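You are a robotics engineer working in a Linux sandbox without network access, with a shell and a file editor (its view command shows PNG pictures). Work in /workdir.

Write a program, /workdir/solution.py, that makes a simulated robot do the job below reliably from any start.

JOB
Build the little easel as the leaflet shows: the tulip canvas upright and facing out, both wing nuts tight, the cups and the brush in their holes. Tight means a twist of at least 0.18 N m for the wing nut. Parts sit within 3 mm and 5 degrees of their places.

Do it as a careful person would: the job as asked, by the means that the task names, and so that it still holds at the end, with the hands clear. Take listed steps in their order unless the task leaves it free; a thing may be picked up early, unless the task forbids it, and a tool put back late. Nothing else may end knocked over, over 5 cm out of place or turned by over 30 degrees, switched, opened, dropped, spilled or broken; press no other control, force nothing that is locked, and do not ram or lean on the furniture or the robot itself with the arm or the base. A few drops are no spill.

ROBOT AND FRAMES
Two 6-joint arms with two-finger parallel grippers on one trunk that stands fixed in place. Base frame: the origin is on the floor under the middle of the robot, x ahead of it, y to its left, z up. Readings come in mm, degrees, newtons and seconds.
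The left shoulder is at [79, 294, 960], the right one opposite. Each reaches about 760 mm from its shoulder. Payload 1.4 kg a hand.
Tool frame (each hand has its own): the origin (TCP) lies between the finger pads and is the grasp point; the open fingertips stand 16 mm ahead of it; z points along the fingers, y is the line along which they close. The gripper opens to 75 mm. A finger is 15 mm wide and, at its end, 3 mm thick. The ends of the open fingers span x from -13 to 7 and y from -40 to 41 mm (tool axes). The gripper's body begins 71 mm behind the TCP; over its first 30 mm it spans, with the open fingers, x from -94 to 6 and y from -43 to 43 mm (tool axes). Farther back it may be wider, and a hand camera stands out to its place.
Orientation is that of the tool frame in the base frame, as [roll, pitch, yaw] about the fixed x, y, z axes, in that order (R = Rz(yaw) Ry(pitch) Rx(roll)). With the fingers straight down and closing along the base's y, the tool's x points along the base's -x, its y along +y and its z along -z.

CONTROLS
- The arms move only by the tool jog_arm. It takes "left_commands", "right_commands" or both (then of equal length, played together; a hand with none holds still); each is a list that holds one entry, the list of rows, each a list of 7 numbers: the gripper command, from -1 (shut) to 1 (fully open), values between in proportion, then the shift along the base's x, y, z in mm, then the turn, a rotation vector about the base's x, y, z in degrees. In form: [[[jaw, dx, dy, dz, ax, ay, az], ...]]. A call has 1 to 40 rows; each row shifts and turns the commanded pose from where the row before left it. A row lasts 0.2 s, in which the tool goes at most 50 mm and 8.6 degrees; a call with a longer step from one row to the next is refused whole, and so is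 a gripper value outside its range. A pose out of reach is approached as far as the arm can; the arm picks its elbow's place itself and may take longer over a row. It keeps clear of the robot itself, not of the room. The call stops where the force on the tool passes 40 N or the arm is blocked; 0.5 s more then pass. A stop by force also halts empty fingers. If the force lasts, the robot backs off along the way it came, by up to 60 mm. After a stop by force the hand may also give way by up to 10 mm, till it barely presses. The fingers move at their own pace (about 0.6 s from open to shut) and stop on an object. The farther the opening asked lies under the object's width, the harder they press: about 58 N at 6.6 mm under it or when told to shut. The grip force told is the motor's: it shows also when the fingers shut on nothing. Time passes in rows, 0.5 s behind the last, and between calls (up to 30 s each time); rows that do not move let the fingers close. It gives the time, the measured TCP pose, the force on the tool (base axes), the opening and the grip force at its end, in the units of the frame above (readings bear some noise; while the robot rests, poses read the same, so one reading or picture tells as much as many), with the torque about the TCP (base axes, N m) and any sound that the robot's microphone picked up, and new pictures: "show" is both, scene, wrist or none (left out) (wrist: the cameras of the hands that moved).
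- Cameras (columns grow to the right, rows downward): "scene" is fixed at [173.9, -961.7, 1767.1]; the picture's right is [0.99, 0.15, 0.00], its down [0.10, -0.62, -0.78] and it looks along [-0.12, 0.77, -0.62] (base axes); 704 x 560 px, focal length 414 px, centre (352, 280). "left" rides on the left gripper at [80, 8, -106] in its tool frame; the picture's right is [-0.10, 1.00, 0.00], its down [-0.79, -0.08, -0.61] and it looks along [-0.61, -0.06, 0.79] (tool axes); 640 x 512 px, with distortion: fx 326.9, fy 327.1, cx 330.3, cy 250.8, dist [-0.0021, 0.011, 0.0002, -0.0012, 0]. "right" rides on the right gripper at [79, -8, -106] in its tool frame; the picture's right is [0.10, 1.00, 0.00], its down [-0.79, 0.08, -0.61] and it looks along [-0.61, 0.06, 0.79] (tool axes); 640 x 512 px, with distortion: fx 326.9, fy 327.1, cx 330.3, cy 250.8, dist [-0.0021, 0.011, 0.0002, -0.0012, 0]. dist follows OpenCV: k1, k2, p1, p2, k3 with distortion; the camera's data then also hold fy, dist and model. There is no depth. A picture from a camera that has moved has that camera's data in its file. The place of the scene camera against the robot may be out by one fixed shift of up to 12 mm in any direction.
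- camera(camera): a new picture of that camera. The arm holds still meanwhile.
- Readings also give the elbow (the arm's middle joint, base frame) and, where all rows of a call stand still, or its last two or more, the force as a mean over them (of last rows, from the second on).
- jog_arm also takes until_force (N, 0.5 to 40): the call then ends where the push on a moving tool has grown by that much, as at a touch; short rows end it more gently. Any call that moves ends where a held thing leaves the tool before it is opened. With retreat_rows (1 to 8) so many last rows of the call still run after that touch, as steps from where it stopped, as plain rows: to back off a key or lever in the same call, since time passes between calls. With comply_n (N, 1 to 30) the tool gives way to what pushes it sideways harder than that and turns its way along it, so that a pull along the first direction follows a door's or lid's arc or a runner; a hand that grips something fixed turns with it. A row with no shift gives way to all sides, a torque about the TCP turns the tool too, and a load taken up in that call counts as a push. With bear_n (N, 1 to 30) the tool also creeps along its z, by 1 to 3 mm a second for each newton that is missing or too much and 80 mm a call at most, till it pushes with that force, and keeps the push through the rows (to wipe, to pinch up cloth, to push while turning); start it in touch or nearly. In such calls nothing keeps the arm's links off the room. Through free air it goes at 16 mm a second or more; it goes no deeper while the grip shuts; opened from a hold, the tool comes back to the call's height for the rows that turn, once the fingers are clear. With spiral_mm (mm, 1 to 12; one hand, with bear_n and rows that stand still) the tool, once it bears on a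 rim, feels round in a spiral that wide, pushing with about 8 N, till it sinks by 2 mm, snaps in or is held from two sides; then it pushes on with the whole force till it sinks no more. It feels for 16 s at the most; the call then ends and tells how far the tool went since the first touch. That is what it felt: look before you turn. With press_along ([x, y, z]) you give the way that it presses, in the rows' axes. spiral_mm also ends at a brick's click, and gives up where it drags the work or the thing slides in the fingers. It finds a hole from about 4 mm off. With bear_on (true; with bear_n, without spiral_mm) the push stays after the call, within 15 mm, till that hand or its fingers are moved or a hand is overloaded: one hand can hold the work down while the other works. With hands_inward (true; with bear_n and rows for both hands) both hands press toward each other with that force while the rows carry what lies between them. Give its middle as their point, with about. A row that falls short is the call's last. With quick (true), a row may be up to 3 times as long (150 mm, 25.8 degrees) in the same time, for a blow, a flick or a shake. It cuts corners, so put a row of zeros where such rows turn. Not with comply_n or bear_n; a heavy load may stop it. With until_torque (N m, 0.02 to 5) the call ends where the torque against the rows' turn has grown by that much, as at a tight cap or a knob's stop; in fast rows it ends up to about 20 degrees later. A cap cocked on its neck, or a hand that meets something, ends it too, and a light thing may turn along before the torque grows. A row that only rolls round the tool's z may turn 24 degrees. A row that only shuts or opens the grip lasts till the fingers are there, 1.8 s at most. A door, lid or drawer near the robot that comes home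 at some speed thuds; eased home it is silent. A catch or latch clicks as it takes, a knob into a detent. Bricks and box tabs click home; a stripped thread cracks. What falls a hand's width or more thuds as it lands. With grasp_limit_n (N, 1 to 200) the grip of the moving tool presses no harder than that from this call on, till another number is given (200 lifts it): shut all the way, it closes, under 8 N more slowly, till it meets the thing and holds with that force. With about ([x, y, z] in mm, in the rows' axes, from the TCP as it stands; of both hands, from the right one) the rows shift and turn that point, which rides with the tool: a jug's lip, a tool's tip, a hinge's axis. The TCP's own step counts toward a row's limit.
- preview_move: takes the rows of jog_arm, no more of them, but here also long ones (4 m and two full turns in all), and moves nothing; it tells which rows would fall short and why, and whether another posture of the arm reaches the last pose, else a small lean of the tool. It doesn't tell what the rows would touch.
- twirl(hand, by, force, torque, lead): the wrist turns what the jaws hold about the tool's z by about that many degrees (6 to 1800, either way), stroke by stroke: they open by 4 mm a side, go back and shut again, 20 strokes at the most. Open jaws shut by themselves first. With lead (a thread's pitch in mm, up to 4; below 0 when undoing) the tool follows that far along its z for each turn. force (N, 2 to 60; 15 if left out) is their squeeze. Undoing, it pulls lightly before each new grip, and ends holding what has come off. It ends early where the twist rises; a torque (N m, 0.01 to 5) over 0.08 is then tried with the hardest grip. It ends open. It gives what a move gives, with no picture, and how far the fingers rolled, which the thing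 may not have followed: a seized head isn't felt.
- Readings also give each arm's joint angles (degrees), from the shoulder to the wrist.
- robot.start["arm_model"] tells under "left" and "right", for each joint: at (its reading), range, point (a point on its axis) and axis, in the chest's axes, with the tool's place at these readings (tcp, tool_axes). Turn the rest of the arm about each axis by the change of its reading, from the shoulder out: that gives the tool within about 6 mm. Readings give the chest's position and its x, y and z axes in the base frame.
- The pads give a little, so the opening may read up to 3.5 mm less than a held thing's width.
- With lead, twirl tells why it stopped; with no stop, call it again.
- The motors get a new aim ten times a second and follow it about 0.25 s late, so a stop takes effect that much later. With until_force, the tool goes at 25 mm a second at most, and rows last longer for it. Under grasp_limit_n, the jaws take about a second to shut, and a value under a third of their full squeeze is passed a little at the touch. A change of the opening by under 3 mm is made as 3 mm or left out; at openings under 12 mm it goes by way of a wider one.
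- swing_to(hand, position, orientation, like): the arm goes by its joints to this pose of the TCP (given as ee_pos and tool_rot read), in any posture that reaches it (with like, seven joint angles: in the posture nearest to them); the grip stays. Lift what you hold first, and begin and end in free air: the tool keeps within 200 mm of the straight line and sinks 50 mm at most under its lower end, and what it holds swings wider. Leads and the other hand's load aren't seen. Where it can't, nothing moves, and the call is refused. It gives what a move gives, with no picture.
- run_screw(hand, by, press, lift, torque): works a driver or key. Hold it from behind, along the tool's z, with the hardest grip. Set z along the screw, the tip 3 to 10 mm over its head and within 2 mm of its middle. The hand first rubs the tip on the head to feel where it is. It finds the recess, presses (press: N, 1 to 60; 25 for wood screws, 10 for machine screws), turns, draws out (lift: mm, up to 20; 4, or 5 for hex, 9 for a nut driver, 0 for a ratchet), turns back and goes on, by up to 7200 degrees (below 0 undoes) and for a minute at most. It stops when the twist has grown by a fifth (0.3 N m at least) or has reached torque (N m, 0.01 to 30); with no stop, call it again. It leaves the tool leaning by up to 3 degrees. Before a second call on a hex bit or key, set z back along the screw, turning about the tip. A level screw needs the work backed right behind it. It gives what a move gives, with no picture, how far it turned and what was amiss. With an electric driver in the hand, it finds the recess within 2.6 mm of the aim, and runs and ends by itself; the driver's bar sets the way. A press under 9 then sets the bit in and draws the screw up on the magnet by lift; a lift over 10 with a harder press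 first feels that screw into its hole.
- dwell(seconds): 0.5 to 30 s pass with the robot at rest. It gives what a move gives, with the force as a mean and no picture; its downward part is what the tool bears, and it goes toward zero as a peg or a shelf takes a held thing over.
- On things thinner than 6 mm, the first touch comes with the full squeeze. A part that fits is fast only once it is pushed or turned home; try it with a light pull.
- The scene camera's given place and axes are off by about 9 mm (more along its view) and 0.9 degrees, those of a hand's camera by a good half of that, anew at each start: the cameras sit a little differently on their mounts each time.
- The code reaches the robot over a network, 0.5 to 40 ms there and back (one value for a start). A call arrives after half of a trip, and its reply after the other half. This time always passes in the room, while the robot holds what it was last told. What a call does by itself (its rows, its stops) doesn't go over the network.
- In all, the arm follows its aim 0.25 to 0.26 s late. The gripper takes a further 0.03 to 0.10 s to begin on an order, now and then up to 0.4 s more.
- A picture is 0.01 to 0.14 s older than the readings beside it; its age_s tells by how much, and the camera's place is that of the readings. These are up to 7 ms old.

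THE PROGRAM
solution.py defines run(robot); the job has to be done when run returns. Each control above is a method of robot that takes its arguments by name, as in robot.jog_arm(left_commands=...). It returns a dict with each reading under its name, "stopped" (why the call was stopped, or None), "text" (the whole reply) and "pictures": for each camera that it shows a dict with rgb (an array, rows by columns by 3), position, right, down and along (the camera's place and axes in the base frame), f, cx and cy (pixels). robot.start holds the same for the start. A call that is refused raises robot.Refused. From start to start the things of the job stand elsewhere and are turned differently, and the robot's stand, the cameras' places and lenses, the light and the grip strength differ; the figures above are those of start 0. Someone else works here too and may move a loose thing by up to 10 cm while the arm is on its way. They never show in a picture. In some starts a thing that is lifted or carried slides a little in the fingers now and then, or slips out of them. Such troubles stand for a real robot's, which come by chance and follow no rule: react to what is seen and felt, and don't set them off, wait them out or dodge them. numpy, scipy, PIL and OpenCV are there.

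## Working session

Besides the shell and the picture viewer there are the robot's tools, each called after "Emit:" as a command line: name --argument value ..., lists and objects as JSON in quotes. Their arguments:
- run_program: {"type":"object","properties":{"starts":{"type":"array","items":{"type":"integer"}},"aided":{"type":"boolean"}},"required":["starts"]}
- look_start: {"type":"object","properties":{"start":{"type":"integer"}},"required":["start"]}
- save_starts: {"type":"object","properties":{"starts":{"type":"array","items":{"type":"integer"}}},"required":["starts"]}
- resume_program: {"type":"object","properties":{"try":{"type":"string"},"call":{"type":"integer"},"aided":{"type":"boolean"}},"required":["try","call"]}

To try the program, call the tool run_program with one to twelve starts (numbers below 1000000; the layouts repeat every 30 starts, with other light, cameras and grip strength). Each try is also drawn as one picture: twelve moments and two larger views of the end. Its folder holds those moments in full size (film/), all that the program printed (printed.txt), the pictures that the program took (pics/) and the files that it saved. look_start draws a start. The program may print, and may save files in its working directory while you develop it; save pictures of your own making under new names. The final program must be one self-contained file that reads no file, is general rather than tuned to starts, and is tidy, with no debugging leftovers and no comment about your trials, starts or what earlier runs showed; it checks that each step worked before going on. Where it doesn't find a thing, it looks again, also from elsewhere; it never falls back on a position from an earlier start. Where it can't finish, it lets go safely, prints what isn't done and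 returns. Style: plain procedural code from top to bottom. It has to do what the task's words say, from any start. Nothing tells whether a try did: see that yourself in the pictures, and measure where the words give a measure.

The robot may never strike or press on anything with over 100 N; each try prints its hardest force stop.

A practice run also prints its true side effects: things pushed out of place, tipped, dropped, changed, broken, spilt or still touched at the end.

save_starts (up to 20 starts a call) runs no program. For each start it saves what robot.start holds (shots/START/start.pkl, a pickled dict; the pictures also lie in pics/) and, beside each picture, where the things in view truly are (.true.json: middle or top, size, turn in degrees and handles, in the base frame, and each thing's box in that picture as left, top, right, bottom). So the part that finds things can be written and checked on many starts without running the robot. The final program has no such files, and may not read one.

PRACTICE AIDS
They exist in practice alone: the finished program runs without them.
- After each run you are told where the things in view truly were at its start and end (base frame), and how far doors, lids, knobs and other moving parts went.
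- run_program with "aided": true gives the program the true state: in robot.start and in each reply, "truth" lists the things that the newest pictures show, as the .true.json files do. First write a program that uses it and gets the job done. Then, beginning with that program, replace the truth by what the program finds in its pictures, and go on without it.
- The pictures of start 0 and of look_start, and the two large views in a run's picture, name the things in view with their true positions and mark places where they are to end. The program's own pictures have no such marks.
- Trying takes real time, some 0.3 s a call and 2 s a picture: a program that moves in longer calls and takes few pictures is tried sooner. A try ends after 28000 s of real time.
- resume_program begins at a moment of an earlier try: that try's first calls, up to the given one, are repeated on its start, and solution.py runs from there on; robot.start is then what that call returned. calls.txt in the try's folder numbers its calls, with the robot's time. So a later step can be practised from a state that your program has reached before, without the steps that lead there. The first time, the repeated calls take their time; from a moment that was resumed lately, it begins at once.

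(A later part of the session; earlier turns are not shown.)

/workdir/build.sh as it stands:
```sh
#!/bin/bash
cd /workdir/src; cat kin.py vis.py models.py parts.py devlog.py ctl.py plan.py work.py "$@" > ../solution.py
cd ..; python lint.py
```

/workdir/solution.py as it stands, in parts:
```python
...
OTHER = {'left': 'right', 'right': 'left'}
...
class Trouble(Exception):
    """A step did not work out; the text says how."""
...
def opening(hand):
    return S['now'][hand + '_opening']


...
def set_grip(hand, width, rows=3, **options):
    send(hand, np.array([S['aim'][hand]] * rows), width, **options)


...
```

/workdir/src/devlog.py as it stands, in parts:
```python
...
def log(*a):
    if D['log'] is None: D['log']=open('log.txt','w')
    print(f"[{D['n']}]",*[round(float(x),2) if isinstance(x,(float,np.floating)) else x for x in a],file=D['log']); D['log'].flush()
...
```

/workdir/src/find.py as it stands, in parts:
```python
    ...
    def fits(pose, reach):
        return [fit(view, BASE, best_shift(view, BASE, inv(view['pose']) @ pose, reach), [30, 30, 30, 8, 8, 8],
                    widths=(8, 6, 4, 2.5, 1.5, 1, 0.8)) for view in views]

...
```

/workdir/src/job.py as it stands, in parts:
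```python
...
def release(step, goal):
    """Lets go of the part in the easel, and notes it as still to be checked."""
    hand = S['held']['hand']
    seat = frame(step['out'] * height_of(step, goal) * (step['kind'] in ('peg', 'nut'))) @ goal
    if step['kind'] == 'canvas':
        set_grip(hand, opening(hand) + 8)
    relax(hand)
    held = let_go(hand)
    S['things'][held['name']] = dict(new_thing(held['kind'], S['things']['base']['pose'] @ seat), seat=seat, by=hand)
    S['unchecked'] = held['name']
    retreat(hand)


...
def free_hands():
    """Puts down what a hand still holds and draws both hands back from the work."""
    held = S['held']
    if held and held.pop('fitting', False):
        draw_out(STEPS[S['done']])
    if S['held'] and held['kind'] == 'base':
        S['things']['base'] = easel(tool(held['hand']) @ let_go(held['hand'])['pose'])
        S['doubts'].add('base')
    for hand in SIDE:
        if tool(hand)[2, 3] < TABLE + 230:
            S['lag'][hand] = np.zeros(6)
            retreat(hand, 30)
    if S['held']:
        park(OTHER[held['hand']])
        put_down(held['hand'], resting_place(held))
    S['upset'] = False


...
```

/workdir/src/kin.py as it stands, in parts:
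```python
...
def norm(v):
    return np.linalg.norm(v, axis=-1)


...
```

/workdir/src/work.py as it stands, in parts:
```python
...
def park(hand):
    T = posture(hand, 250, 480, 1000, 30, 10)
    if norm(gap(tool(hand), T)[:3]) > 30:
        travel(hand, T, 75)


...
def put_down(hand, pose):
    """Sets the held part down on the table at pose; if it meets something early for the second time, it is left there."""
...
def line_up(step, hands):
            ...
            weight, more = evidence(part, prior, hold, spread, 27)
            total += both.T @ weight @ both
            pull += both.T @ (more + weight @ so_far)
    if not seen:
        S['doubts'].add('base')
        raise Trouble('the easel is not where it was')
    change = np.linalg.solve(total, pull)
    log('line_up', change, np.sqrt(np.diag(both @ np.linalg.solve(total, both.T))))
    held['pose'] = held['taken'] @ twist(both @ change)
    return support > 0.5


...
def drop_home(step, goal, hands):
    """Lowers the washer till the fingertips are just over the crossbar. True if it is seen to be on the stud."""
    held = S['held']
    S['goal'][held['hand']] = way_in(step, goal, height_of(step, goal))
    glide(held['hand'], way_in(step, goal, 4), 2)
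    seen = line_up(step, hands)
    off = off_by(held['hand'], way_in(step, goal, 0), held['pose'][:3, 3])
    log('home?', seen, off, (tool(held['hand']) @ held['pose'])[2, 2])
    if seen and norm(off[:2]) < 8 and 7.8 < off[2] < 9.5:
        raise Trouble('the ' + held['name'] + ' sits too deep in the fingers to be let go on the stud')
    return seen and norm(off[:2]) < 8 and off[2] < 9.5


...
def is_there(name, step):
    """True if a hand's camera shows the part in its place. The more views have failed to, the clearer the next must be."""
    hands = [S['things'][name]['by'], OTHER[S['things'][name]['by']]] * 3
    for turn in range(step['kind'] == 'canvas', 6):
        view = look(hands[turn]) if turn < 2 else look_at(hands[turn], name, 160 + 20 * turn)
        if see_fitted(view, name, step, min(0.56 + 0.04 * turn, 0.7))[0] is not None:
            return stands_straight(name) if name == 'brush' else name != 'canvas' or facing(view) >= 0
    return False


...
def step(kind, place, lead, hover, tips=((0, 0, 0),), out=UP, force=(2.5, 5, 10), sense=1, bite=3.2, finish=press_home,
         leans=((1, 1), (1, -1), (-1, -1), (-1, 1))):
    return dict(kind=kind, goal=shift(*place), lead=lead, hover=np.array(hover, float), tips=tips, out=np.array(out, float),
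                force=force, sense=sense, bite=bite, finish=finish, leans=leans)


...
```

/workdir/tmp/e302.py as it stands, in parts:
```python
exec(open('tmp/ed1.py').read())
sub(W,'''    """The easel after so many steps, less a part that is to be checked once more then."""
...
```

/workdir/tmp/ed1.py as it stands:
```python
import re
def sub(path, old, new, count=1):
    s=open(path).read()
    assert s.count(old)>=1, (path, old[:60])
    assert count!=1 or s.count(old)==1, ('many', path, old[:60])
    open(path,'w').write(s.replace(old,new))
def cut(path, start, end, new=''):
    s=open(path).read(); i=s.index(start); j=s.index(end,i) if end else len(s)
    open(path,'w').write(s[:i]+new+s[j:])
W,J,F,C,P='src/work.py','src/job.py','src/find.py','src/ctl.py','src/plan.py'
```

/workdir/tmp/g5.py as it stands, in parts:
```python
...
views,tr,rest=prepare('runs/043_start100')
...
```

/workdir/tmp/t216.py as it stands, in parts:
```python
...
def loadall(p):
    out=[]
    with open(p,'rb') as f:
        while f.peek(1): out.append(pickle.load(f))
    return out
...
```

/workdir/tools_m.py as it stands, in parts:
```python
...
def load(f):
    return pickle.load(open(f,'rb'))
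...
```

```bash
cd /workdir && awk '/^\[5[6-9][0-9]\]|^\[60[0-9]\]/' runs/055_start323/log.txt | grep -v "  fit " | grep -v '!!' | cut -c1-150 | tail -34; echo; grep -n "aside\|placed canvas\|TRUTH tulip\|FIT c[al]\|easel moved" runs/055_start339/log.txt | grep -v "  fit" | cut -c1-130 | head -30
```

```text
[562] line_up [-0.42 -0.46 -0.17 -0.02  0.51  0.07 -0.18  0.02 -0.37  0.02 -0.03 -0.  ] [1.6  0.53 0.58 0.48 0.67 0.57]
[562] home? True [-0.13  0.46  6.43] 1.0
[567] placed washer 2 right 0.95 93 0.78 [0.85 0.15 0.3 ] 0.89
[567]   TRUTH washer [-54.68  34.69 173.  ] yaw 36.0 tilt 0 [938.0, 940.0]
[567] === FIT washer 1 right 6.45
[574]   settle 2 [-0.17 -1.46 -0.09]
[576]   settle 1 [-0.59 -0.35  0.25]
[578] gripped washer 1 18.9 17.0 [-1.69 -0.08 -3.43]
[579] lifted [-2.87 -0.04 -6.06 -0.13  0.66  0.12]
[581] watch 28 [0.82 0.88] [ 354.72  156.13 1048.16]
[583] easel moved [0.26 3.43 0.22]
[583] line_up [-0.62 -0.64 -1.05 -0.11  0.01 -0.22 -0.82  0.09 -0.76 -0.    0.11  0.01] [0.87 0.59 1.87 0.57 0.82 0.51]
[583] leans [  3.74   4.57   3.16 -16.22] [2.15 2.16 2.16 2.15] [1, 0, 2]
[585]   settle 1 [-1.03 -2.65 -0.51]
[587] line_up [-3.8  -0.73 -1.09 -0.09  0.09 -0.07 -0.8   0.05 -0.63  0.01  0.13  0.  ] [0.99 0.58 1.82 0.58 0.83 0.55]
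[590]   settle 2 [-1.45  1.18  0.85]
[591] entered? 0 -0.2
[594]   settle 1 [ 0.22 -0.67 -0.97]
[596] line_up [-4.69 -1.37 -1.53 -0.17  0.12 -0.19 -0.71  0.08 -0.79 -0.    0.2   0.01] [0.99 0.59 1.82 0.58 0.84 0.55]
[598]   settle 1 [18.4  10.49  5.1 ]
[599] anchored right None [ 3.3   2.6   1.5   0.54 -0.99  0.09]
[599] TROUBLE the right hand was held up 
[603]   settle 0 [ 0.63 -0.53  2.04]
[606] === FIT washer 1 right 7.25

1165:[304] easel moved [-0.1  -4.08  0.82]
1213:[339] easel moved [-2.11  1.62  0.49]
1246:[364] easel moved [ 3.14 -0.57 -0.36]
1251:[364] === FIT canvas left 3.53
1260:[379] easel moved [-2.28  1.24  0.21]
1286:[390] aside -1.29 2.03
1295:[395] aside 0.59 1.46
1299:[401] placed canvas right 0.69 97 0.88 [-0.83  0.6   0.22] 0.98
1300:[401]   TRUTH tulip canvas [-1.52 15.96 87.  ] yaw 1.0 tilt 1 [808.0, 898.0]
1301:[401] === FIT clamp right 2.46
```

```bash
cd /workdir && cat > tmp/c9.py <<'E'
import sys,glob,pickle,re,os,numpy as np
rows=[]
for d in sorted(glob.glob('runs/049_*')+glob.glob('runs/05*_*')):
    if not os.path.exists(d+'/views.pk'): continue
    L=open(d+'/log.txt').read(); m=re.findall(r'\[(\d+)\] placed canvas (\w+) [\d.]+ \d+ [\d.]+ \[ *([-\d.]+)',L); a=re.findall(r'\[(\d+)\] aside ([-\d.]+)',L); h=re.findall(r'FIT canvas (\w+)',L)
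    if not m: continue
    n0=int(m[-1][0]); xs=[]
    with open(d+'/views.pk','rb') as f:
        while f.peek(1):
            v=pickle.load(f); tr=v['truth'] or []; b=[t for t in tr if t['name']=='easel base']; c=[t for t in tr if t['name']=='tulip canvas']
            if b and c and v['n']>=n0:
                an=np.radians(b[0]['yaw']); xs.append((v['n'],np.array([np.cos(an),np.sin(an)])@(np.array(c[0]['centre'])-b[0]['centre'])[:2]))
    xs=np.array(xs); u=np.unique(xs[:,1].round(2))
    rows.append((xs[0,1],u.mean(),xs[-1,1],float(m[-1][2])-0.7,float(a[-1][1])-0.7))
    print(d[5:].replace('start',''),h[-1][0],'first %.1f mean %.1f last %.1f seen %.1f aside %.1f'%rows[-1],end=' | ')
r=np.array(rows); print(); print(r.mean(0).round(2),r.std(0).round(2)); print(np.corrcoef(r.T).round(2))
E
python tmp/c9.py
```

```text
049_192 l first 0.7 mean 0.1 last 0.6 seen -0.9 aside 0.0 | 049_194 l first 0.0 mean 0.2 last -0.3 seen -0.3 aside -0.2 | 049_199 l first -1.3 mean -1.8 last -1.3 seen -0.8 aside -0.8 | 049_200 l first -0.3 mean -0.6 last -0.3 seen -1.9 aside -0.6 | 049_208 l first -1.2 mean -1.6 last -1.2 seen -1.1 aside -0.4 | 049_213 l first 0.4 mean -0.3 last 0.4 seen -0.8 aside -1.2 | 049_215 l first -1.1 mean -0.6 last -1.4 seen -0.9 aside -0.8 | 049_217 l first 0.3 mean -0.4 last 0.0 seen -1.1 aside -0.8 | 049_218 l first -0.6 mean -0.4 last -0.8 seen -1.3 aside -0.4 | 050_221 l first 0.3 mean -0.1 last 0.3 seen -0.3 aside -0.3 | 050_227 l first -2.5 mean -1.5 last -1.5 seen -1.2 aside -1.1 | 050_230 l first -1.7 mean -0.8 last -1.6 seen -2.0 aside -1.1 | 050_231 l first -1.9 mean -1.2 last -0.9 seen -1.5 aside -1.1 | 050_238 l first 1.1 mean 0.4 last 0.2 seen -1.1 aside -1.5 | 050_239 l first 0.4 mean 0.3 last 0.1 seen -0.4 aside 0.1 | 050_240 l first -0.6 mean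 -0.6 last -0.6 seen -0.8 aside -0.9 | 050_245 l first 1.1 mean 0.2 last 1.1 seen 0.1 aside -0.1 | 050_248 l first 0.2 mean 0.5 last 1.2 seen -0.2 aside 0.4 | 051_241 l first -1.0 mean -0.7 last -1.3 seen -2.1 aside -1.2 | 051_246 l first -2.6 mean -1.3 last -1.6 seen -1.1 aside -1.3 | 051_256 l first -1.7 mean -1.2 last -0.7 seen -0.9 aside -0.3 | 051_258 l first -1.9 mean -1.4 last -1.0 seen -1.4 aside -0.5 | 051_262 l first -0.3 mean -1.0 last -0.3 seen -1.3 aside -0.8 | 051_266 r first -1.2 mean -0.7 last -1.0 seen -3.0 aside -0.7 | 051_267 l first -1.1 mean -0.6 last -1.1 seen -1.0 aside -1.1 | 051_275 l first -0.2 mean -0.8 last -0.8 seen -0.9 aside -0.4 | 051_280 l first -0.1 mean -1.1 last -1.4 seen -1.1 aside -1.9 | 053_282 l first -1.4 mean -1.8 last -2.4 seen -0.8 aside -0.9 | 053_283 r first -1.2 mean -0.8 last -1.2 seen -0.9 aside -0.4 | 053_284 l first -0.7 mean 0.3 last 0.3 seen -2.1 aside -1.3 | 053_289 l first -2.0 mean -1.5 last -2.0 seen -1.0 aside -1.1 | 053_294 l first 0.2 mean 0.8 last 1.2 seen -0.9 aside -0.1 | 053_302 l first 0.3 mean -0.5 last -0.7 seen -0.7 aside -0.7 | 053_303 l first -0.0 mean -0.4 last -1.1 seen -0.6 aside -1.0 | 053_304 l first -1.0 mean -0.5 last 0.0 seen -1.8 aside -1.1 | 053_307 l first 0.0 mean -0.5 last 0.0 seen -0.7 aside -0.2 | 054_304 l first -1.0 mean -1.0 last -1.0 seen -1.4 aside -1.3 | 055_311 l first 0.7 mean -0.3 last -0.3 seen -0.3 aside -0.1 | 055_315 l first -0.3 mean 0.1 last -1.3 seen -0.5 aside -0.2 | 055_318 l first -1.0 mean -1.0 last -1.0 seen -1.3 aside -1.0 | 055_321 l first -2.6 mean -2.1 last -1.6 seen -1.9 aside -1.2 | 055_323 l first -2.1 mean -1.4 last -0.8 seen -1.4 aside -1.2 | 055_325 l first -2.6 mean -1.4 last -0.7 seen -1.9 aside -1.2 | 055_326 r first 0.9 mean -0.2 last -0.0 seen -0.0 aside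 -0.3 | 055_329 l first -2.0 mean -1.3 last -1.1 seen -1.8 aside -1.4 | 055_330 l first -1.7 mean -1.2 last -0.9 seen -1.5 aside -1.3 | 055_339 l first -1.5 mean -2.5 last -2.5 seen -1.5 aside -0.1 | 
[-0.76 -0.73 -0.68 -1.11 -0.75] [1.03 0.72 0.84 0.61 0.5 ]
[[1.   0.78 0.7  0.59 0.47]
 [0.78 1.   0.81 0.41 0.4 ]
 [0.7  0.81 1.   0.35 0.42]
 [0.59 0.41 0.35 1.   0.54]
 [0.47 0.4  0.42 0.54 1.  ]]
```

```bash
cd /workdir && for d in $(ls -d runs/0[3-5]*_* | awk -F_ '!s[$1]++'); do [ -f $d/solution.py ] && echo $d $(grep -o "step('canvas', ([^)]*)" $d/solution.py); done | tail -22; sed -i 's#glob.glob(.runs/049_\*.)+glob.glob(.runs/05\*_\*.)#glob.glob(sys.argv[1])#' tmp/c9.py; python tmp/c9.py 'runs/04[3-6]_*' | tail -7 | cut -c1-1500; python tmp/c9.py 'runs/04[78]_*' | tail -6 | head -1
```

```text
runs/034_start12 step('canvas', (0, 16.3, 42)
runs/035_start12 step('canvas', (0, 16.3, 42)
runs/036_start0 step('canvas', (0, 16.3, 42)
runs/037_start10 step('canvas', (0, 16.3, 42)
runs/038_start23 step('canvas', (0, 16.3, 42)
runs/039_start0 step('canvas', (0, 16.3, 42)
runs/040_start0 step('canvas', (0, 16.3, 42)
runs/041_start0 step('canvas', (0, 16.3, 42)
runs/042_start23 step('canvas', (0, 16.3, 42)
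runs/043_start100 step('canvas', (0, 16.3, 42)
runs/044_start0 step('canvas', (0, 16.3, 42)
runs/045_start120 step('canvas', (0, 16.3, 42)
runs/046_start155 step('canvas', (0, 16.3, 42)
runs/047_start181 step('canvas', (0, 16.3, 42)
runs/048_start192 step('canvas', (-0.7, 16.3, 42)
runs/049_start192 step('canvas', (-0.7, 16.3, 42)
runs/050_start221 step('canvas', (-0.7, 16.3, 42)
runs/051_start241 step('canvas', (-0.7, 16.3, 42)
runs/052_start264 step('canvas', (-0.7, 16.3, 42)
runs/053_start282 step('canvas', (-0.7, 16.3, 42)
runs/054_start304 step('canvas', (-0.7, 16.3, 42)
runs/055_start311 step('canvas', (-0.7, 16.3, 42)
043_102 l first -1.3 mean -0.1 last 0.7 seen -0.3 aside -1.1 | 043_107 l first -0.8 mean -0.4 last -0.1 seen -0.7 aside -1.2 | 043_118 l first -0.8 mean -1.1 last -0.8 seen 0.5 aside -1.1 | 043_119 l first 1.0 mean -0.8 last -1.0 seen -1.2 aside 0.2 | 043_91 l first 0.3 mean 0.9 last 1.3 seen -0.2 aside -1.4 | 043_98 l first 2.1 mean 3.1 last 28.7 seen -0.7 aside -0.4 | 045_120 l first 1.2 mean 1.7 last 1.2 seen -0.2 aside -1.1 | 045_124 l first 0.2 mean -0.4 last -0.7 seen -0.2 aside -1.4 | 045_129 l first 2.4 mean 1.6 last 1.4 seen 0.8 aside -0.2 | 045_133 l first 0.0 mean -1.0 last -1.0 seen -0.1 aside -0.3 | 045_138 l first -3.9 mean -3.4 last -2.8 seen -0.5 aside -1.4 | 045_141 l first -0.3 mean 0.0 last -0.3 seen -0.2 aside -0.2 | 045_142 l first -1.6 mean -1.3 last -1.1 seen -0.4 aside -1.7 | 045_147 l first -0.7 mean -0.0 last 0.2 seen -0.1 aside -1.6 | 046_158 r first 0.9 mean 1.5 last 1.9 seen -2.5 aside -0.2 | 046_160 l first 0.0 mean 22.5 last 20.5 seen -1.0 aside -0.0 | 046_161 l first 0.7 mean 0.4 last 0.7 seen -0.3 aside -0.6 | 046_167 r first -1.8 mean -0.5 last 0.4 seen -0.5 aside -1.3 | 046_170 l first 2.0 mean 2.0 last 3.0 seen 0.8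 aside -0.7 | 046_173 l first 0.3 mean 1.1 last 1.3 seen -0.7 aside 0.2 | 046_176 r first 1.4 mean 1.6 last 1.6 seen -0.0 aside 0.1 | 046_178 l first -1.3 mean -0.5 last -0.3 seen -1.5 aside -1.2 | 046_179 l first -0.6 mean 0.3 last 0.4 seen -0.8 aside -1.6 | 
[-0.02  1.18  2.4  -0.45 -0.79] [1.43 4.75 7.06 0.69 0.61]
[[ 1.    0.25  0.38  0.19  0.58]
 [ 0.25  1.    0.67 -0.13  0.36]
 [ 0.38  0.67  1.   -0.13  0.31]
 [ 0.19 -0.13 -0.13  1.   -0.13]
 [ 0.58  0.36  0.31 -0.13  1.  ]]
[-0.04  0.5   0.52 -0.92 -0.75] [0.6  0.95 1.18 0.46 0.41]
```

```bash
cd /workdir && cat > tmp/w4.py <<'E'
exec(open('/workdir/dev.py').read())
import re,collections
R=collections.defaultdict(list)
for d in sorted(glob.glob('runs/049_*')+glob.glob('runs/05*_*')):
    if not os.path.exists(d+'/log.txt') or not os.path.exists(d+'/views.pk'): continue
    calls={c['n']:c for c in loadall(d+'/calls.pk')}; fits=[(int(m[0]),m[1],m[2]) for m in re.findall(r'\[(\d+)\] === FIT (\w+)(?: \d)? (\w+)',open(d+'/log.txt').read())]
    for (n,kind,hand),nxt in zip(fits,fits[1:]+[(10**6,)]):
        ks=[k for k in sorted(calls) if n<k<nxt[0] and calls[k]['hand']==hand]
        shut=[i for i,k in enumerate(ks) if calls[k]['jaw']==-1]
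        if not shut: continue
        op=[i for i in range(shut[0],len(ks)) if calls[ks[i]]['jaw']>-1]
        if not op or op[0]-shut[0]<6: continue
        i=op[0]; P=lambda j:np.array(calls[ks[j]]['now'][hand+'_ee_pos'])
        R[kind].append((P(i-1)-P(i-3),P(i)-P(i-1),d[5:],ks[i]))
for k,v in R.items():
    a=np.array([x[0] for x in v]); b=np.array([x[1] for x in v])
    print(k,len(v),'relax dz pct',np.percentile(a[:,2],[5,50,90,97,100]).round(1),'dxy',np.percentile(norm(a[:,:2]),[50,90,100]).round(1),'| open dz',np.percentile(b[:,2],[5,50,95,100]).round(1),'dxy',np.percentile(norm(b[:,:2]),[50,90,100]).round(1))
E
python tmp/w4.py
```

```text
upright 98 relax dz pct [-0.1  0.3  1.   2.2  3. ] dxy [0.8 2.2 3. ] | open dz [-1.7 -0.2  0.9  2.2] dxy [0.6 1.5 3. ]
peg 99 relax dz pct [-1.   0.   0.3  0.8  1.7] dxy [0.7 1.8 3.3] | open dz [-1.3  0.   0.6  1.3] dxy [0.4 1.4 3.9]
ledge 46 relax dz pct [-0.4  0.3  0.9  1.6  2. ] dxy [1.2 2.  2.3] | open dz [-1.9 -0.4  0.8  1.1] dxy [1.2 2.5 3.5]
canvas 47 relax dz pct [-4.7 -2.5 -0.2  0.2  0.4] dxy [1.3 2.2 3.3] | open dz [-3.4 -1.4  0.4  0.6] dxy [1.1 2.5 4.1]
clamp 46 relax dz pct [-0.1  0.5  3.1  5.5  6. ] dxy [0.9 2.4 4.2] | open dz [-2.5 -0.5  1.   1.8] dxy [1.1 2.1 2.4]
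crossbar 46 relax dz pct [-0.2  0.4  2.3  4.3  5.2] dxy [1.3 2.4 5.1] | open dz [-1.8  0.   1.2  2.3] dxy [0.6 1.8 2.8]
washer 97 relax dz pct [-2.2  0.2  2.6  5.2  7.9] dxy [0.9 2.9 3.9] | open dz [-2.3 -0.1  0.7  1.6] dxy [0.5 1.5 3.3]
nut 90 relax dz pct [0.  0.4 0.7 0.9 1.3] dxy [1.2 2.5 4.3] | open dz [-1.3 -0.1  1.3  2.4] dxy [0.6 1.6 2.6]
cup 93 relax dz pct [0.  0.3 0.9 1.6 2.9] dxy [0.7 1.8 7.8] | open dz [-0.8  0.   0.9  1.7] dxy [0.4 1.4 7.3]
brush 46 relax dz pct [0.1 0.3 0.5 0.6 2.2] dxy [0.4 1.1 1.8] | open dz [-0.3  0.   0.4  0.7] dxy [0.3 0.6 1.2]
```

```bash
cd /workdir && python - <<'E'
exec(open('tmp/ed1.py').read())
sub(W,"step('canvas', (-0.7, 16.3, 42)","step('canvas', (0, 16.3, 42)")
sub(W,"""    if seen and norm(off[:2]) < 8 and 7.8 < off[2] < 9.5:
        raise Trouble('the ' + held['name'] + ' sits too deep in the fingers to be let go on the stud')
""","")
sub(J,'''    """Lets go of the part in the easel, and notes it as still to be checked."""''','''    """Lets go of the part in the easel, before the hand relaxes if the part is loose there, and notes it as still to be checked."""''')
sub(J,"""    if step['kind'] == 'canvas':
        set_grip(hand, opening(hand) + 8)""","""    if step['kind'] in ('canvas', 'washer'):
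        set_grip(hand, opening(hand) + 8)""")
sub(J,"""        park(OTHER[held['hand']])
        put_down(""","""        held['pose'] = held['taken']
        park(OTHER[held['hand']])
        put_down(""")
sub(W,'''    """True if a hand's camera shows the part in its place. The more views have failed to, the clearer the next must be."""
''','''    """True if a hand's camera shows the part in its place.

    The more views have failed to, the clearer the next must be; all must be clear for a washer, which may lean on its stud.
    """
''')
sub(W,"min(0.56 + 0.04 * turn, 0.7))[0]","0.68 if step['kind'] == 'washer' else min(0.56 + 0.04 * turn, 0.7))[0]")
E
./build.sh find.py job.py; diff tmp/solution_055.py solution.py; awk 'length>140' solution.py | grep -v "log\|pickle" | cut -c1-60 | head; awk '{ if (length>m) m=length } END {print m}' src/work.py src/job.py
```

```text
1873,1874d1872
<     if seen and norm(off[:2]) < 8 and 7.8 < off[2] < 9.5:
<         raise Trouble('the ' + held['name'] + ' sits too deep in the fingers to be let go on the stud')
1965c1963,1966
<     """True if a hand's camera shows the part in its place. The more views have failed to, the clearer the next must be."""
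---
>     """True if a hand's camera shows the part in its place.
> 
>     The more views have failed to, the clearer the next must be; all must be clear for a washer, which may lean on its stud.
>     """
1969c1970
<         if see_fitted(view, name, step, min(0.56 + 0.04 * turn, 0.7))[0] is not None:
---
>         if see_fitted(view, name, step, 0.68 if step['kind'] == 'washer' else min(0.56 + 0.04 * turn, 0.7))[0] is not None:
2185c2186
<             step('canvas', (-0.7, 16.3, 42), 13, (0, -22, 42), ENDS, finish=centre_home, leans=ONE_WAY),
---
>             step('canvas', (0, 16.3, 42), 13, (0, -22, 42), ENDS, finish=centre_home, leans=ONE_WAY),
2757c2758
<     """Lets go of the part in the easel, and notes it as still to be checked."""
---
>     """Lets go of the part in the easel, before the hand relaxes if the part is loose there, and notes it as still to be checked."""
2760c2761
<     if step['kind'] == 'canvas':
---
>     if step['kind'] in ('canvas', 'washer'):
2838a2840
>         held['pose'] = held['taken']
                   + grips([(1, 0, -4.5, 0)], (0,), (10, 20,
    'cup': dict(model=CUP, askew=(), colour='blue', levels=(
    d={k:v for k,v in view.items() if k not in ('rgb','gx','
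    kinds={'base':'base','upright':'upright','peg':'peg','le
    d=glob.glob('/workdir/runs/'+run+'*')[0]; k=max(k for k 
    send(hand, forward(hand, beyond(hand, solve_arm(hand, po
    seats = [(x, y, 16) for x in (-10, 0, 10) for y in (-55,
    return next((other for k, other in enumerate(near) if np
150
```

Emit:
run_program --starts '[352,357,346,347,331,336,343,332,348,359]' --aided true

```text
start 352: the program ran to its end; ended at 2151 s after 1099 calls; force stops 0; side effects: none; picture: runs/056_start352/film.png
truly, at the start (base frame, mm): easel base middle [605.0, -15.0, 753.0], turned 89.0 degrees; canvas ledge middle [577.0, -470.0, 753.0], turned 0.0 degrees; tulip canvas middle [625.0, 210.0, 790.0], turned -90.0 degrees; canvas clamp middle [549.0, 300.0, 746.0], turned 85.0 degrees; easel crossbar middle [380.0, -223.0, 746.0], turned 155.0 degrees; red paintbrush middle [615.0, -230.0, 809.0], turned -90.0 degrees; easel upright middle [449.0, 219.0, 748.0], turned 91.0 degrees; ledge peg middle [459.0, 49.0, 747.0], turned 22.0 degrees; washer middle [615.0, -284.0, 757.0], turned -94.0 degrees; dipper cup middle [473.0, -18.0, 761.0], turned 109.0 degrees; easel upright middle [350.0, 254.0, 748.0], turned 97.0 degrees; ledge peg middle [475.0, -136.0, 747.0], turned 1.0 degrees; washer middle [615.0, -330.0, 757.0], turned -90.0 degrees; dipper cup middle [371.0, -374.0, 761.0], turned 153.0 degrees; wing nut middle [516.0, -282.0, 748.0], turned 17.0 degrees; wing nut middle [346.0, -39.0, 748.0], turned -101.0 degrees
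truly, at the end (base frame, mm): easel base middle [400.0, -16.0, 753.0], turned -105.0 degrees; canvas ledge middle [423.0, -22.0, 807.0], turned -104.0 degrees; tulip canvas middle [415.0, -20.0, 853.0], turned -104.0 degrees; canvas clamp middle [419.0, -21.0, 904.0], turned -104.0 degrees; easel crossbar middle [434.0, -25.0, 932.0], turned -103.0 degrees; red paintbrush middle [328.0, -103.0, 811.0], turned -30.0 degrees; easel upright middle [447.0, 28.0, 849.0], turned 75.0 degrees; ledge peg middle [439.0, 30.0, 788.0], turned -105.0 degrees; washer middle [420.0, -77.0, 939.0], turned -22.0 degrees; dipper cup middle [364.0, 40.0, 767.0], turned 89.0 degrees; easel upright middle [420.0, -78.0, 849.0], turned 73.0 degrees; ledge peg middle [411.0, -76.0, 788.0], turned -106.0 degrees; dipper cup middle [339.0, -47.0, 767.0], turned 3.0 degrees; wing nut middle [420.0, -78.0, 948.0], turned 15.0 degrees
The easel is built.
calls 1099 cpu 266

start 357: the program ran to its end; ended at 2264 s after 1137 calls; force stops 0; side effects: none; picture: runs/056_start357/film.png
truly, at the start (base frame, mm): easel base middle [427.0, 226.0, 753.0], turned 5.0 degrees; canvas ledge middle [374.0, -136.0, 753.0], turned -87.0 degrees; tulip canvas middle [475.0, 410.0, 790.0], turned -90.0 degrees; canvas clamp middle [401.0, 410.0, 746.0], turned 83.0 degrees; easel crossbar middle [531.0, -32.0, 746.0], turned -93.0 degrees; red paintbrush middle [465.0, -30.0, 809.0], turned -90.0 degrees; easel upright middle [305.0, 438.0, 748.0], turned 90.0 degrees; washer middle [475.0, -84.0, 757.0], turned -87.0 degrees; dipper cup middle [480.0, -210.0, 761.0], turned -27.0 degrees; easel upright middle [203.0, 477.0, 748.0], turned 85.0 degrees; ledge peg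 middle [263.0, -52.0, 747.0], turned 103.0 degrees; washer middle [465.0, -130.0, 757.0], turned -90.0 degrees; dipper cup middle [254.0, 190.0, 761.0], turned 28.0 degrees; wing nut middle [342.0, 87.0, 748.0], turned -79.0 degrees; wing nut middle [286.0, -238.0, 748.0], turned 64.0 degrees; leaflet middle [672.0, 89.0, 873.0], turned -90.0 degrees
truly, at the end (base frame, mm): easel base middle [390.0, 109.0, 753.0], turned -108.0 degrees; canvas ledge middle [413.0, 102.0, 807.0], turned -107.0 degrees; tulip canvas middle [404.0, 102.0, 853.0], turned -107.0 degrees; canvas clamp middle [409.0, 103.0, 904.0], turned -108.0 degrees; easel crossbar middle [424.0, 99.0, 932.0], turned -107.0 degrees; red paintbrush middle [314.0, 26.0, 811.0], turned -93.0 degrees; easel upright middle [407.0, 46.0, 849.0], turned 70.0 degrees; ledge peg middle [398.0, 49.0, 788.0], turned -110.0 degrees; dipper cup middle [328.0, 81.0, 767.0], turned -29.0 degrees; easel upright middle [440.0, 151.0, 848.0], turned 72.0 degrees; ledge peg middle [430.0, 154.0, 788.0], turned -108.0 degrees; dipper cup middle [357.0, 167.0, 767.0], turned 113.0 degrees
The easel is built.
calls 1137 cpu 228

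start 346: the program ran to its end; ended at 2024 s after 1018 calls; force stops 0; side effects: none; picture: runs/056_start346/film.png
truly, at the start (base frame, mm): easel base middle [452.0, 66.0, 753.0], turned -176.0 degrees; canvas ledge middle [440.0, -204.0, 753.0], turned -89.0 degrees; tulip canvas middle [525.0, 310.0, 790.0], turned -90.0 degrees; canvas clamp middle [439.0, 402.0, 746.0], turned 95.0 degrees; easel crossbar middle [306.0, -304.0, 746.0], turned 77.0 degrees; red paintbrush middle [515.0, -130.0, 809.0], turned -90.0 degrees; easel upright middle [359.0, 389.0, 748.0], turned 94.0 degrees; ledge peg middle [480.0, 202.0, 747.0], turned 90.0 degrees; washer middle [515.0, -185.0, 757.0], turned -90.0 degrees; dipper cup middle [328.0, -142.0, 761.0], turned 149.0 degrees; easel upright middle [238.0, 334.0, 748.0], turned 86.0 degrees; ledge peg middle [224.0, 180.0, 747.0], turned -170.0 degrees; washer middle [515.0, -230.0, 757.0], turned -90.0 degrees; dipper cup middle [591.0, -67.0, 761.0], turned 18.0 degrees; wing nut middle [280.0, 119.0, 748.0], turned -165.0 degrees; wing nut middle [236.0, -47.0, 748.0], turned 10.0 degrees
truly, at the end (base frame, mm): easel base middle [409.0, 26.0, 753.0], turned -94.0 degrees; canvas ledge middle [433.0, 24.0, 807.0], turned -94.0 degrees; tulip canvas middle [424.0, 26.0, 853.0], turned -94.0 degrees; canvas clamp middle [429.0, 24.0, 904.0], turned -94.0 degrees; easel crossbar middle [444.0, 23.0, 932.0], turned 87.0 degrees; red paintbrush middle [354.0, -72.0, 811.0], turned -94.0 degrees; easel upright middle [440.0, -31.0, 849.0], turned 83.0 degrees; ledge peg middle [430.0, -31.0, 788.0], turned -96.0 degrees; dipper cup middle [363.0, 74.0, 767.0], turned -156.0 degrees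; easel upright middle [448.0, 78.0, 848.0], turned 84.0 degrees; ledge peg middle [439.0, 79.0, 788.0], turned -96.0 degrees; dipper cup middle [356.0, -14.0, 767.0], turned -2.0 degrees; wing nut middle [448.0, 78.0, 948.0], turned 70.0 degrees
The easel is built.
calls 1018 cpu 163

start 347: the program ran to its end; ended at 2178 s after 1110 calls; force stops 0; side effects: none; picture: runs/056_start347/film.png
truly, at the start (base frame, mm): easel base middle [368.0, -155.0, 753.0], turned -90.0 degrees; canvas ledge middle [397.0, -537.0, 753.0], turned 83.0 degrees; tulip canvas middle [475.0, 60.0, 790.0], turned -90.0 degrees; canvas clamp middle [379.0, 80.0, 746.0], turned -90.0 degrees; easel crossbar middle [291.0, -459.0, 746.0], turned 78.0 degrees; red paintbrush middle [465.0, -380.0, 809.0], turned -90.0 degrees; easel upright middle [300.0, 97.0, 748.0], turned 86.0 degrees; ledge peg middle [557.0, 107.0, 747.0], turned 165.0 degrees; washer middle [465.0, -435.0, 757.0], turned -90.0 degrees; dipper cup middle [323.0, -337.0, 761.0], turned -106.0 degrees; easel upright middle [186.0, 52.0, 748.0], turned 92.0 degrees; ledge peg middle [240.0, -267.0, 747.0], turned 65.0 degrees; washer middle [465.0, -480.0, 757.0], turned -90.0 degrees; dipper cup middle [205.0, -138.0, 761.0], turned 172.0 degrees; wing nut middle [487.0, -124.0, 748.0], turned -170.0 degrees; leaflet middle [709.0, -286.0, 873.0], turned -91.0 degrees
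truly, at the end (base frame, mm): easel base middle [403.0, -111.0, 753.0], turned -72.0 degrees; canvas ledge middle [426.0, -104.0, 807.0], turned -71.0 degrees; tulip canvas middle [418.0, -107.0, 853.0], turned -71.0 degrees; canvas clamp middle [422.0, -105.0, 904.0], turned -71.0 degrees; easel crossbar middle [437.0, -100.0, 932.0], turned 109.0 degrees; red paintbrush middle [390.0, -224.0, 811.0], turned -54.0 degrees; easel upright middle [454.0, -152.0, 849.0], turned 106.0 degrees; ledge peg middle [410.0, -51.0, 788.0], turned -72.0 degrees; dipper cup middle [343.0, -84.0, 767.0], turned 3.0 degrees; easel upright middle [419.0, -48.0, 848.0], turned 108.0 degrees; ledge peg middle [445.0, -155.0, 788.0], turned -72.0 degrees; dipper cup middle [371.0, -170.0, 767.0], turned -49.0 degrees; wing nut middle [454.0, -152.0, 948.0], turned -105.0 degrees
The easel is built.
calls 1110 cpu 188

start 331: the program ran to its end; ended at 2172 s after 1093 calls; force stops 0; side effects: none; picture: runs/056_start331/film.png
truly, at the start (base frame, mm): easel base middle [446.0, -69.0, 753.0], turned 96.0 degrees; canvas ledge middle [621.0, -210.0, 753.0], turned -91.0 degrees; tulip canvas middle [575.0, 160.0, 790.0], turned -90.0 degrees; canvas clamp middle [490.0, 205.0, 746.0], turned -83.0 degrees; easel crossbar middle [376.0, -322.0, 746.0], turned -61.0 degrees; red paintbrush middle [565.0, -280.0, 809.0], turned -90.0 degrees; easel upright middle [407.0, 208.0, 748.0], turned 89.0 degrees; ledge peg middle [266.0, 76.0, 747.0], turned -21.0 degrees; washer middle [565.0, -335.0, 757.0], turned -90.0 degrees; dipper cup middle [286.0, -122.0, 761.0], turned 134.0 degrees; easel upright middle [325.0, 215.0, 748.0], turned 93.0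 degrees; ledge peg middle [574.0, 21.0, 747.0], turned -171.0 degrees; washer middle [565.0, -380.0, 757.0], turned -90.0 degrees; dipper cup middle [515.0, -495.0, 761.0], turned 116.0 degrees; wing nut middle [312.0, 18.0, 748.0], turned -118.0 degrees; wing nut middle [288.0, -273.0, 748.0], turned -94.0 degrees
truly, at the end (base frame, mm): easel base middle [416.0, -64.0, 753.0], turned -94.0 degrees; canvas ledge middle [440.0, -66.0, 807.0], turned -94.0 degrees; tulip canvas middle [432.0, -66.0, 853.0], turned -94.0 degrees; canvas clamp middle [436.0, -66.0, 904.0], turned -94.0 degrees; easel crossbar middle [451.0, -67.0, 932.0], turned 87.0 degrees; red paintbrush middle [361.0, -163.0, 811.0], turned -79.0 degrees; easel upright middle [455.0, -12.0, 849.0], turned 85.0 degrees; ledge peg middle [446.0, -11.0, 788.0], turned -96.0 degrees; dipper cup middle [364.0, -106.0, 767.0], turned -140.0 degrees; easel upright middle [447.0, -122.0, 849.0], turned 84.0 degrees; ledge peg middle [438.0, -121.0, 788.0], turned -96.0 degrees; washer middle [454.0, -12.0, 939.0], turned 0.0 degrees; dipper cup middle [371.0, -17.0, 767.0], turned 112.0 degrees; wing nut middle [455.0, -12.0, 948.0], turned -152.0 degrees
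The easel is built.
calls 1093 cpu 176

start 336: the program ran to its end; ended at 2239 s after 1132 calls; force stops 0; side effects: none; picture: runs/056_start336/film.png
truly, at the start (base frame, mm): easel base middle [534.0, -3.0, 753.0], turned 93.0 degrees; canvas ledge middle [439.0, -254.0, 753.0], turned -86.0 degrees; tulip canvas middle [525.0, 260.0, 790.0], turned -90.0 degrees; canvas clamp middle [455.0, 313.0, 746.0], turned -92.0 degrees; easel crossbar middle [318.0, -361.0, 746.0], turned 129.0 degrees; red paintbrush middle [515.0, -180.0, 809.0], turned -90.0 degrees; easel upright middle [372.0, 305.0, 748.0], turned 96.0 degrees; ledge peg middle [356.0, 15.0, 747.0], turned 179.0 degrees; washer middle [512.0, -237.0, 757.0], turned -91.0 degrees; dipper cup middle [380.0, -104.0, 761.0], turned -5.0 degrees; easel upright middle [287.0, 279.0, 748.0], turned 88.0 degrees; ledge peg middle [244.0, -47.0, 747.0], turned -172.0 degrees; washer middle [515.0, -280.0, 757.0], turned -90.0 degrees; dipper cup middle [324.0, -163.0, 761.0], turned -52.0 degrees; wing nut middle [353.0, 164.0, 748.0], turned 147.0 degrees; wing nut middle [401.0, 12.0, 748.0], turned -73.0 degrees
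truly, at the end (base frame, mm): easel base middle [395.0, 9.0, 753.0], turned -89.0 degrees; canvas ledge middle [420.0, 9.0, 808.0], turned -89.0 degrees; tulip canvas middle [411.0, 9.0, 853.0], turned -89.0 degrees; canvas clamp middle [415.0, 9.0, 904.0], turned -89.0 degrees; easel crossbar middle [430.0, 9.0, 932.0], turned -88.0 degrees; red paintbrush middle [348.0, -95.0, 811.0], turned -89.0 degrees; easel upright middle [431.0, -46.0, 849.0], turned 89.0 degrees; ledge peg middle [420.0, 64.0, 788.0], turned -92.0 degrees; washer middle [431.0, -46.0, 939.0], turned 2.0 degrees; dipper cup middle [347.0, -37.0, 767.0], turned -74.0 degrees; easel upright middle [430.0, 64.0, 848.0], turned 89.0 degrees; ledge peg middle [422.0, -46.0, 788.0], turned -90.0 degrees; dipper cup middle [345.0, 52.0, 767.0], turned -150.0 degrees; wing nut middle [431.0, -46.0, 948.0], turned 120.0 degrees; wing nut middle [430.0, 64.0, 948.0], turned -52.0 degrees
The easel is built.
calls 1132 cpu 210

start 343: the program ran to its end; ended at 2145 s after 1064 calls; force stops 0; side effects: none; picture: runs/056_start343/film.png
truly, at the start (base frame, mm): easel base middle [466.0, 40.0, 753.0], turned -90.0 degrees; canvas ledge middle [427.0, -325.0, 753.0], turned 127.0 degrees; tulip canvas middle [575.0, 260.0, 790.0], turned -90.0 degrees; canvas clamp middle [492.0, 360.0, 746.0], turned 101.0 degrees; easel crossbar middle [349.0, -130.0, 746.0], turned 12.0 degrees; red paintbrush middle [565.0, -180.0, 809.0], turned -90.0 degrees; easel upright middle [399.0, 320.0, 748.0], turned 91.0 degrees; ledge peg middle [338.0, 88.0, 747.0], turned -90.0 degrees; washer middle [555.0, -237.0, 757.0], turned -92.0 degrees; dipper cup middle [638.0, -128.0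, 761.0], turned -177.0 degrees; easel upright middle [311.0, 236.0, 748.0], turned 92.0 degrees; ledge peg middle [630.0, -1.0, 747.0], turned -17.0 degrees; washer middle [565.0, -280.0, 757.0], turned -90.0 degrees; dipper cup middle [278.0, -281.0, 761.0], turned -32.0 degrees; wing nut middle [630.0, 77.0, 748.0], turned 89.0 degrees; wing nut middle [345.0, 0.0, 748.0], turned 53.0 degrees
truly, at the end (base frame, mm): easel base middle [428.0, -65.0, 753.0], turned -99.0 degrees; canvas ledge middle [452.0, -69.0, 807.0], turned -99.0 degrees; tulip canvas middle [443.0, -68.0, 853.0], turned -99.0 degrees; canvas clamp middle [447.0, -68.0, 904.0], turned -99.0 degrees; easel crossbar middle [463.0, -70.0, 932.0], turned 81.0 degrees; red paintbrush middle [364.0, -158.0, 811.0], turned -98.0 degrees; easel upright middle [471.0, -16.0, 848.0], turned 80.0 degrees; ledge peg middle [444.0, -122.0, 788.0], turned -102.0 degrees; washer middle [453.0, -125.0, 939.0], turned -5.0 degrees; dipper cup middle [370.0, -101.0, 767.0], turned 159.0 degrees; easel upright middle [453.0, -124.0, 848.0], turned 78.0 degrees; ledge peg middle [462.0, -14.0, 788.0], turned -101.0 degrees; dipper cup middle [386.0, -12.0, 767.0], turned -118.0 degrees; wing nut middle [453.0, -124.0, 948.0], turned 104.0 degrees
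The easel is built.
calls 1064 cpu 166

start 332: the program ran to its end; ended at 2027 s after 1036 calls; force stops 0; side effects: none; picture: runs/056_start332/film.png
truly, at the start (base frame, mm): easel base middle [481.0, 126.0, 753.0], turned -96.0 degrees; canvas ledge middle [424.0, -215.0, 753.0], turned 100.0 degrees; tulip canvas middle [525.0, 360.0, 790.0], turned -90.0 degrees; canvas clamp middle [466.0, 399.0, 746.0], turned -97.0 degrees; easel crossbar middle [299.0, -39.0, 746.0], turned 96.0 degrees; red paintbrush middle [515.0, -80.0, 809.0], turned -90.0 degrees; easel upright middle [350.0, 413.0, 748.0], turned 92.0 degrees; ledge peg middle [321.0, 227.0, 747.0], turned -172.0 degrees; washer middle [515.0, -135.0, 757.0], turned -90.0 degrees; dipper cup middle [302.0, -261.0, 761.0], turned 36.0 degrees; easel upright middle [247.0, 428.0, 748.0], turned 97.0 degrees; ledge peg middle [352.0, -31.0, 747.0], turned -35.0 degrees; washer middle [515.0, -180.0, 757.0], turned -90.0 degrees; dipper cup middle [664.0, -71.0, 761.0], turned -162.0 degrees; wing nut middle [325.0, -195.0, 748.0], turned 15.0 degrees; leaflet middle [707.0, 182.0, 873.0], turned -91.0 degrees
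truly, at the end (base frame, mm): easel base middle [401.0, 77.0, 753.0], turned -91.0 degrees; canvas ledge middle [426.0, 76.0, 808.0], turned -91.0 degrees; tulip canvas middle [418.0, 78.0, 853.0], turned -90.0 degrees; canvas clamp middle [421.0, 77.0, 904.0], turned -91.0 degrees; easel crossbar middle [437.0, 76.0, 932.0], turned 90.0 degrees; red paintbrush middle [353.0, -25.0, 811.0], turned -91.0 degrees; easel upright middle [437.0, 131.0, 848.0], turned 88.0 degrees; ledge peg middle [427.0, 22.0, 788.0], turned -93.0 degrees; washer middle [436.0, 22.0, 939.0], turned -7.0 degrees; dipper cup middle [352.0, 121.0, 767.0], turned -10.0 degrees; easel upright middle [436.0, 22.0, 849.0], turned 87.0 degrees; ledge peg middle [428.0, 132.0, 788.0], turned -92.0 degrees; dipper cup middle [352.0, 32.0, 767.0], turned -178.0 degrees; wing nut middle [436.0, 22.0, 948.0], turned 131.0 degrees; wing nut middle [437.0, 131.0, 948.0], turned -157.0 degrees
The easel is built.
calls 1036 cpu 168

start 348: the program ran to its end; ended at 2266 s after 1157 calls; force stops 0; side effects: none; picture: runs/056_start348/film.png
truly, at the start (base frame, mm): easel base middle [566.0, -47.0, 753.0], turned 88.0 degrees; canvas ledge middle [503.0, -327.0, 753.0], turned -62.0 degrees; tulip canvas middle [625.0, 210.0, 790.0], turned -90.0 degrees; canvas clamp middle [545.0, 193.0, 746.0], turned -85.0 degrees; easel crossbar middle [408.0, -32.0, 746.0], turned 120.0 degrees; red paintbrush middle [615.0, -230.0, 809.0], turned -90.0 degrees; easel upright middle [463.0, 242.0, 748.0], turned 93.0 degrees; ledge peg middle [317.0, 15.0, 747.0], turned -7.0 degrees; dipper cup middle [387.0, -177.0, 761.0], turned -58.0 degrees; easel upright middle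 [337.0, 228.0, 748.0], turned 98.0 degrees; ledge peg middle [464.0, 114.0, 747.0], turned -92.0 degrees; washer middle [615.0, -330.0, 757.0], turned -90.0 degrees; dipper cup middle [388.0, -404.0, 761.0], turned -11.0 degrees; wing nut middle [406.0, -259.0, 748.0], turned 119.0 degrees; wing nut middle [340.0, 95.0, 748.0], turned -150.0 degrees
truly, at the end (base frame, mm): easel base middle [413.0, -11.0, 753.0], turned -107.0 degrees; canvas ledge middle [436.0, -18.0, 808.0], turned -107.0 degrees; tulip canvas middle [429.0, -13.0, 853.0], turned -106.0 degrees; canvas clamp middle [432.0, -16.0, 904.0], turned -107.0 degrees; easel crossbar middle [447.0, -21.0, 932.0], turned 74.0 degrees; red paintbrush middle [338.0, -95.0, 811.0], turned -47.0 degrees; easel upright middle [431.0, -73.0, 849.0], turned 71.0 degrees; ledge peg middle [422.0, -70.0, 788.0], turned -109.0 degrees; washer middle [430.0, -73.0, 939.0], turned -17.0 degrees; dipper cup middle [379.0, 47.0, 767.0], turned 10.0 degrees; dipper cup middle [353.0, -39.0, 767.0], turned 32.0 degrees; wing nut middle [431.0, -73.0, 948.0], turned -176.0 degrees
The easel is built.
calls 1157 cpu 266

start 359: the program ran to its end; ended at 2148 s after 1076 calls; force stops 0; side effects: none; picture: runs/056_start359/film.png
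truly, at the start (base frame, mm): easel base middle [490.0, 120.0, 753.0], turned -90.0 degrees; canvas ledge middle [499.0, -288.0, 753.0], turned 160.0 degrees; tulip canvas middle [575.0, 360.0, 790.0], turned -90.0 degrees; canvas clamp middle [714.0, 356.0, 746.0], turned 94.0 degrees; easel crossbar middle [426.0, -103.0, 746.0], turned -156.0 degrees; red paintbrush middle [565.0, -80.0, 809.0], turned -90.0 degrees; easel upright middle [433.0, 435.0, 748.0], turned 93.0 degrees; ledge peg middle [496.0, 367.0, 747.0], turned 12.0 degrees; washer middle [565.0, -135.0, 757.0], turned -90.0 degrees; dipper cup middle [298.0, -182.0, 761.0], turned 155.0 degrees; easel upright middle [307.0, 338.0, 748.0], turned 88.0 degrees; ledge peg middle [300.0, -2.0, 747.0], turned -9.0 degrees; washer middle [565.0, -180.0, 757.0], turned -90.0 degrees; dipper cup middle [637.0, 49.0, 761.0], turned -82.0 degrees; wing nut middle [369.0, 152.0, 748.0], turned -19.0 degrees
truly, at the end (base frame, mm): easel base middle [401.0, 60.0, 753.0], turned -78.0 degrees; canvas ledge middle [425.0, 65.0, 807.0], turned -78.0 degrees; tulip canvas middle [416.0, 64.0, 853.0], turned -78.0 degrees; canvas clamp middle [420.0, 64.0, 904.0], turned -78.0 degrees; easel crossbar middle [435.0, 68.0, 932.0], turned -78.0 degrees; red paintbrush middle [375.0, -50.0, 811.0], turned -63.0 degrees; easel upright middle [424.0, 121.0, 849.0], turned 100.0 degrees; ledge peg middle [415.0, 119.0, 788.0], turned -80.0 degrees; dipper cup middle [344.0, 94.0, 767.0], turned 98.0 degrees; easel upright middle [446.0, 14.0, 849.0], turned 99.0 degrees; ledge peg middle [437.0, 12.0, 788.0], turned -80.0 degrees; washer middle [423.0, 121.0, 939.0], turned -37.0 degrees; dipper cup middle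 [362.0, 7.0, 767.0], turned -25.0 degrees; wing nut middle [424.0, 121.0, 948.0], turned -19.0 degrees
The easel is built.
calls 1076 cpu 211
```

```bash
cd /workdir && cp solution.py tmp/solution_056.py && python tmp/fin.py 056 | cut -c1-420; for d in runs/056_*; do echo $d $(grep -c TROUBLE $d/log.txt); grep TROUBLE $d/log.txt | cut -c1-110 | head -12; done; python tmp/c9.py 'runs/056_*' | head -2 | cut -c1-900
```

```text
056_start331 15 cup1[1.3 1.8 0. ] y-154 t0
056_start332 15 cup0[0.8 1.8 0. ] y-87 t0
056_start336 15 
056_start343 15 
056_start346 15 
056_start347 15 
056_start348 15 canva0[-2.8 -0.1  0. ] y1 t1
056_start352 15 
056_start357 15 canva0[ 2.3 -0.5  0. ] y1 t1
056_start359 15 
runs/056_start331 1
[463] TROUBLE the clamp slipped out of the fingers 
runs/056_start332 1
[713] TROUBLE the nut 1 is not where it was 
runs/056_start336 1
[162] TROUBLE the base is not where it was 
runs/056_start343 1
[77] TROUBLE the base is not where it was 
runs/056_start346 1
[71] TROUBLE the fingers missed the base 
runs/056_start347 1
[462] TROUBLE the fingers missed the clamp 
runs/056_start348 1
[418] TROUBLE the ledge slipped out of the fingers 
runs/056_start352 1
[811] TROUBLE the nut 2 is not where it was 
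runs/056_start357 2
[93] TROUBLE the base slipped out of the fingers 
[287] TROUBLE the left hand was held up 
runs/056_start359 0
056_331 l first -0.2 mean 0.7 last 0.9 seen -1.6 aside -0.6 | 056_332 l first -0.3 mean -0.8 last -1.3 seen -1.3 aside -1.2 | 056_336 l first 0.3 mean 0.6 last 0.3 seen -0.8 aside -0.2 | 056_343 r first 0.5 mean 0.8 last 0.6 seen -1.4 aside -1.0 | 056_346 l first -0.0 mean -0.6 last -1.0 seen -1.1 aside -0.5 | 056_347 l first -0.5 mean 0.4 last 0.8 seen -0.6 aside -1.0 | 056_348 l first -2.8 mean -2.6 last -2.8 seen -2.1 aside -1.1 | 056_352 l first -0.0 mean -0.4 last -0.0 seen -0.9 aside -1.1 | 056_357 l first 1.4 mean 2.0 last 2.3 seen 0.9 aside -1.1 | 056_359 l first 0.2 mean -0.8 last -0.8 seen -0.8 aside -0.1 | 
[-0.15 -0.07 -0.1  -0.98 -0.8 ] [1.   1.19 1.35 0.74 0.38]
```

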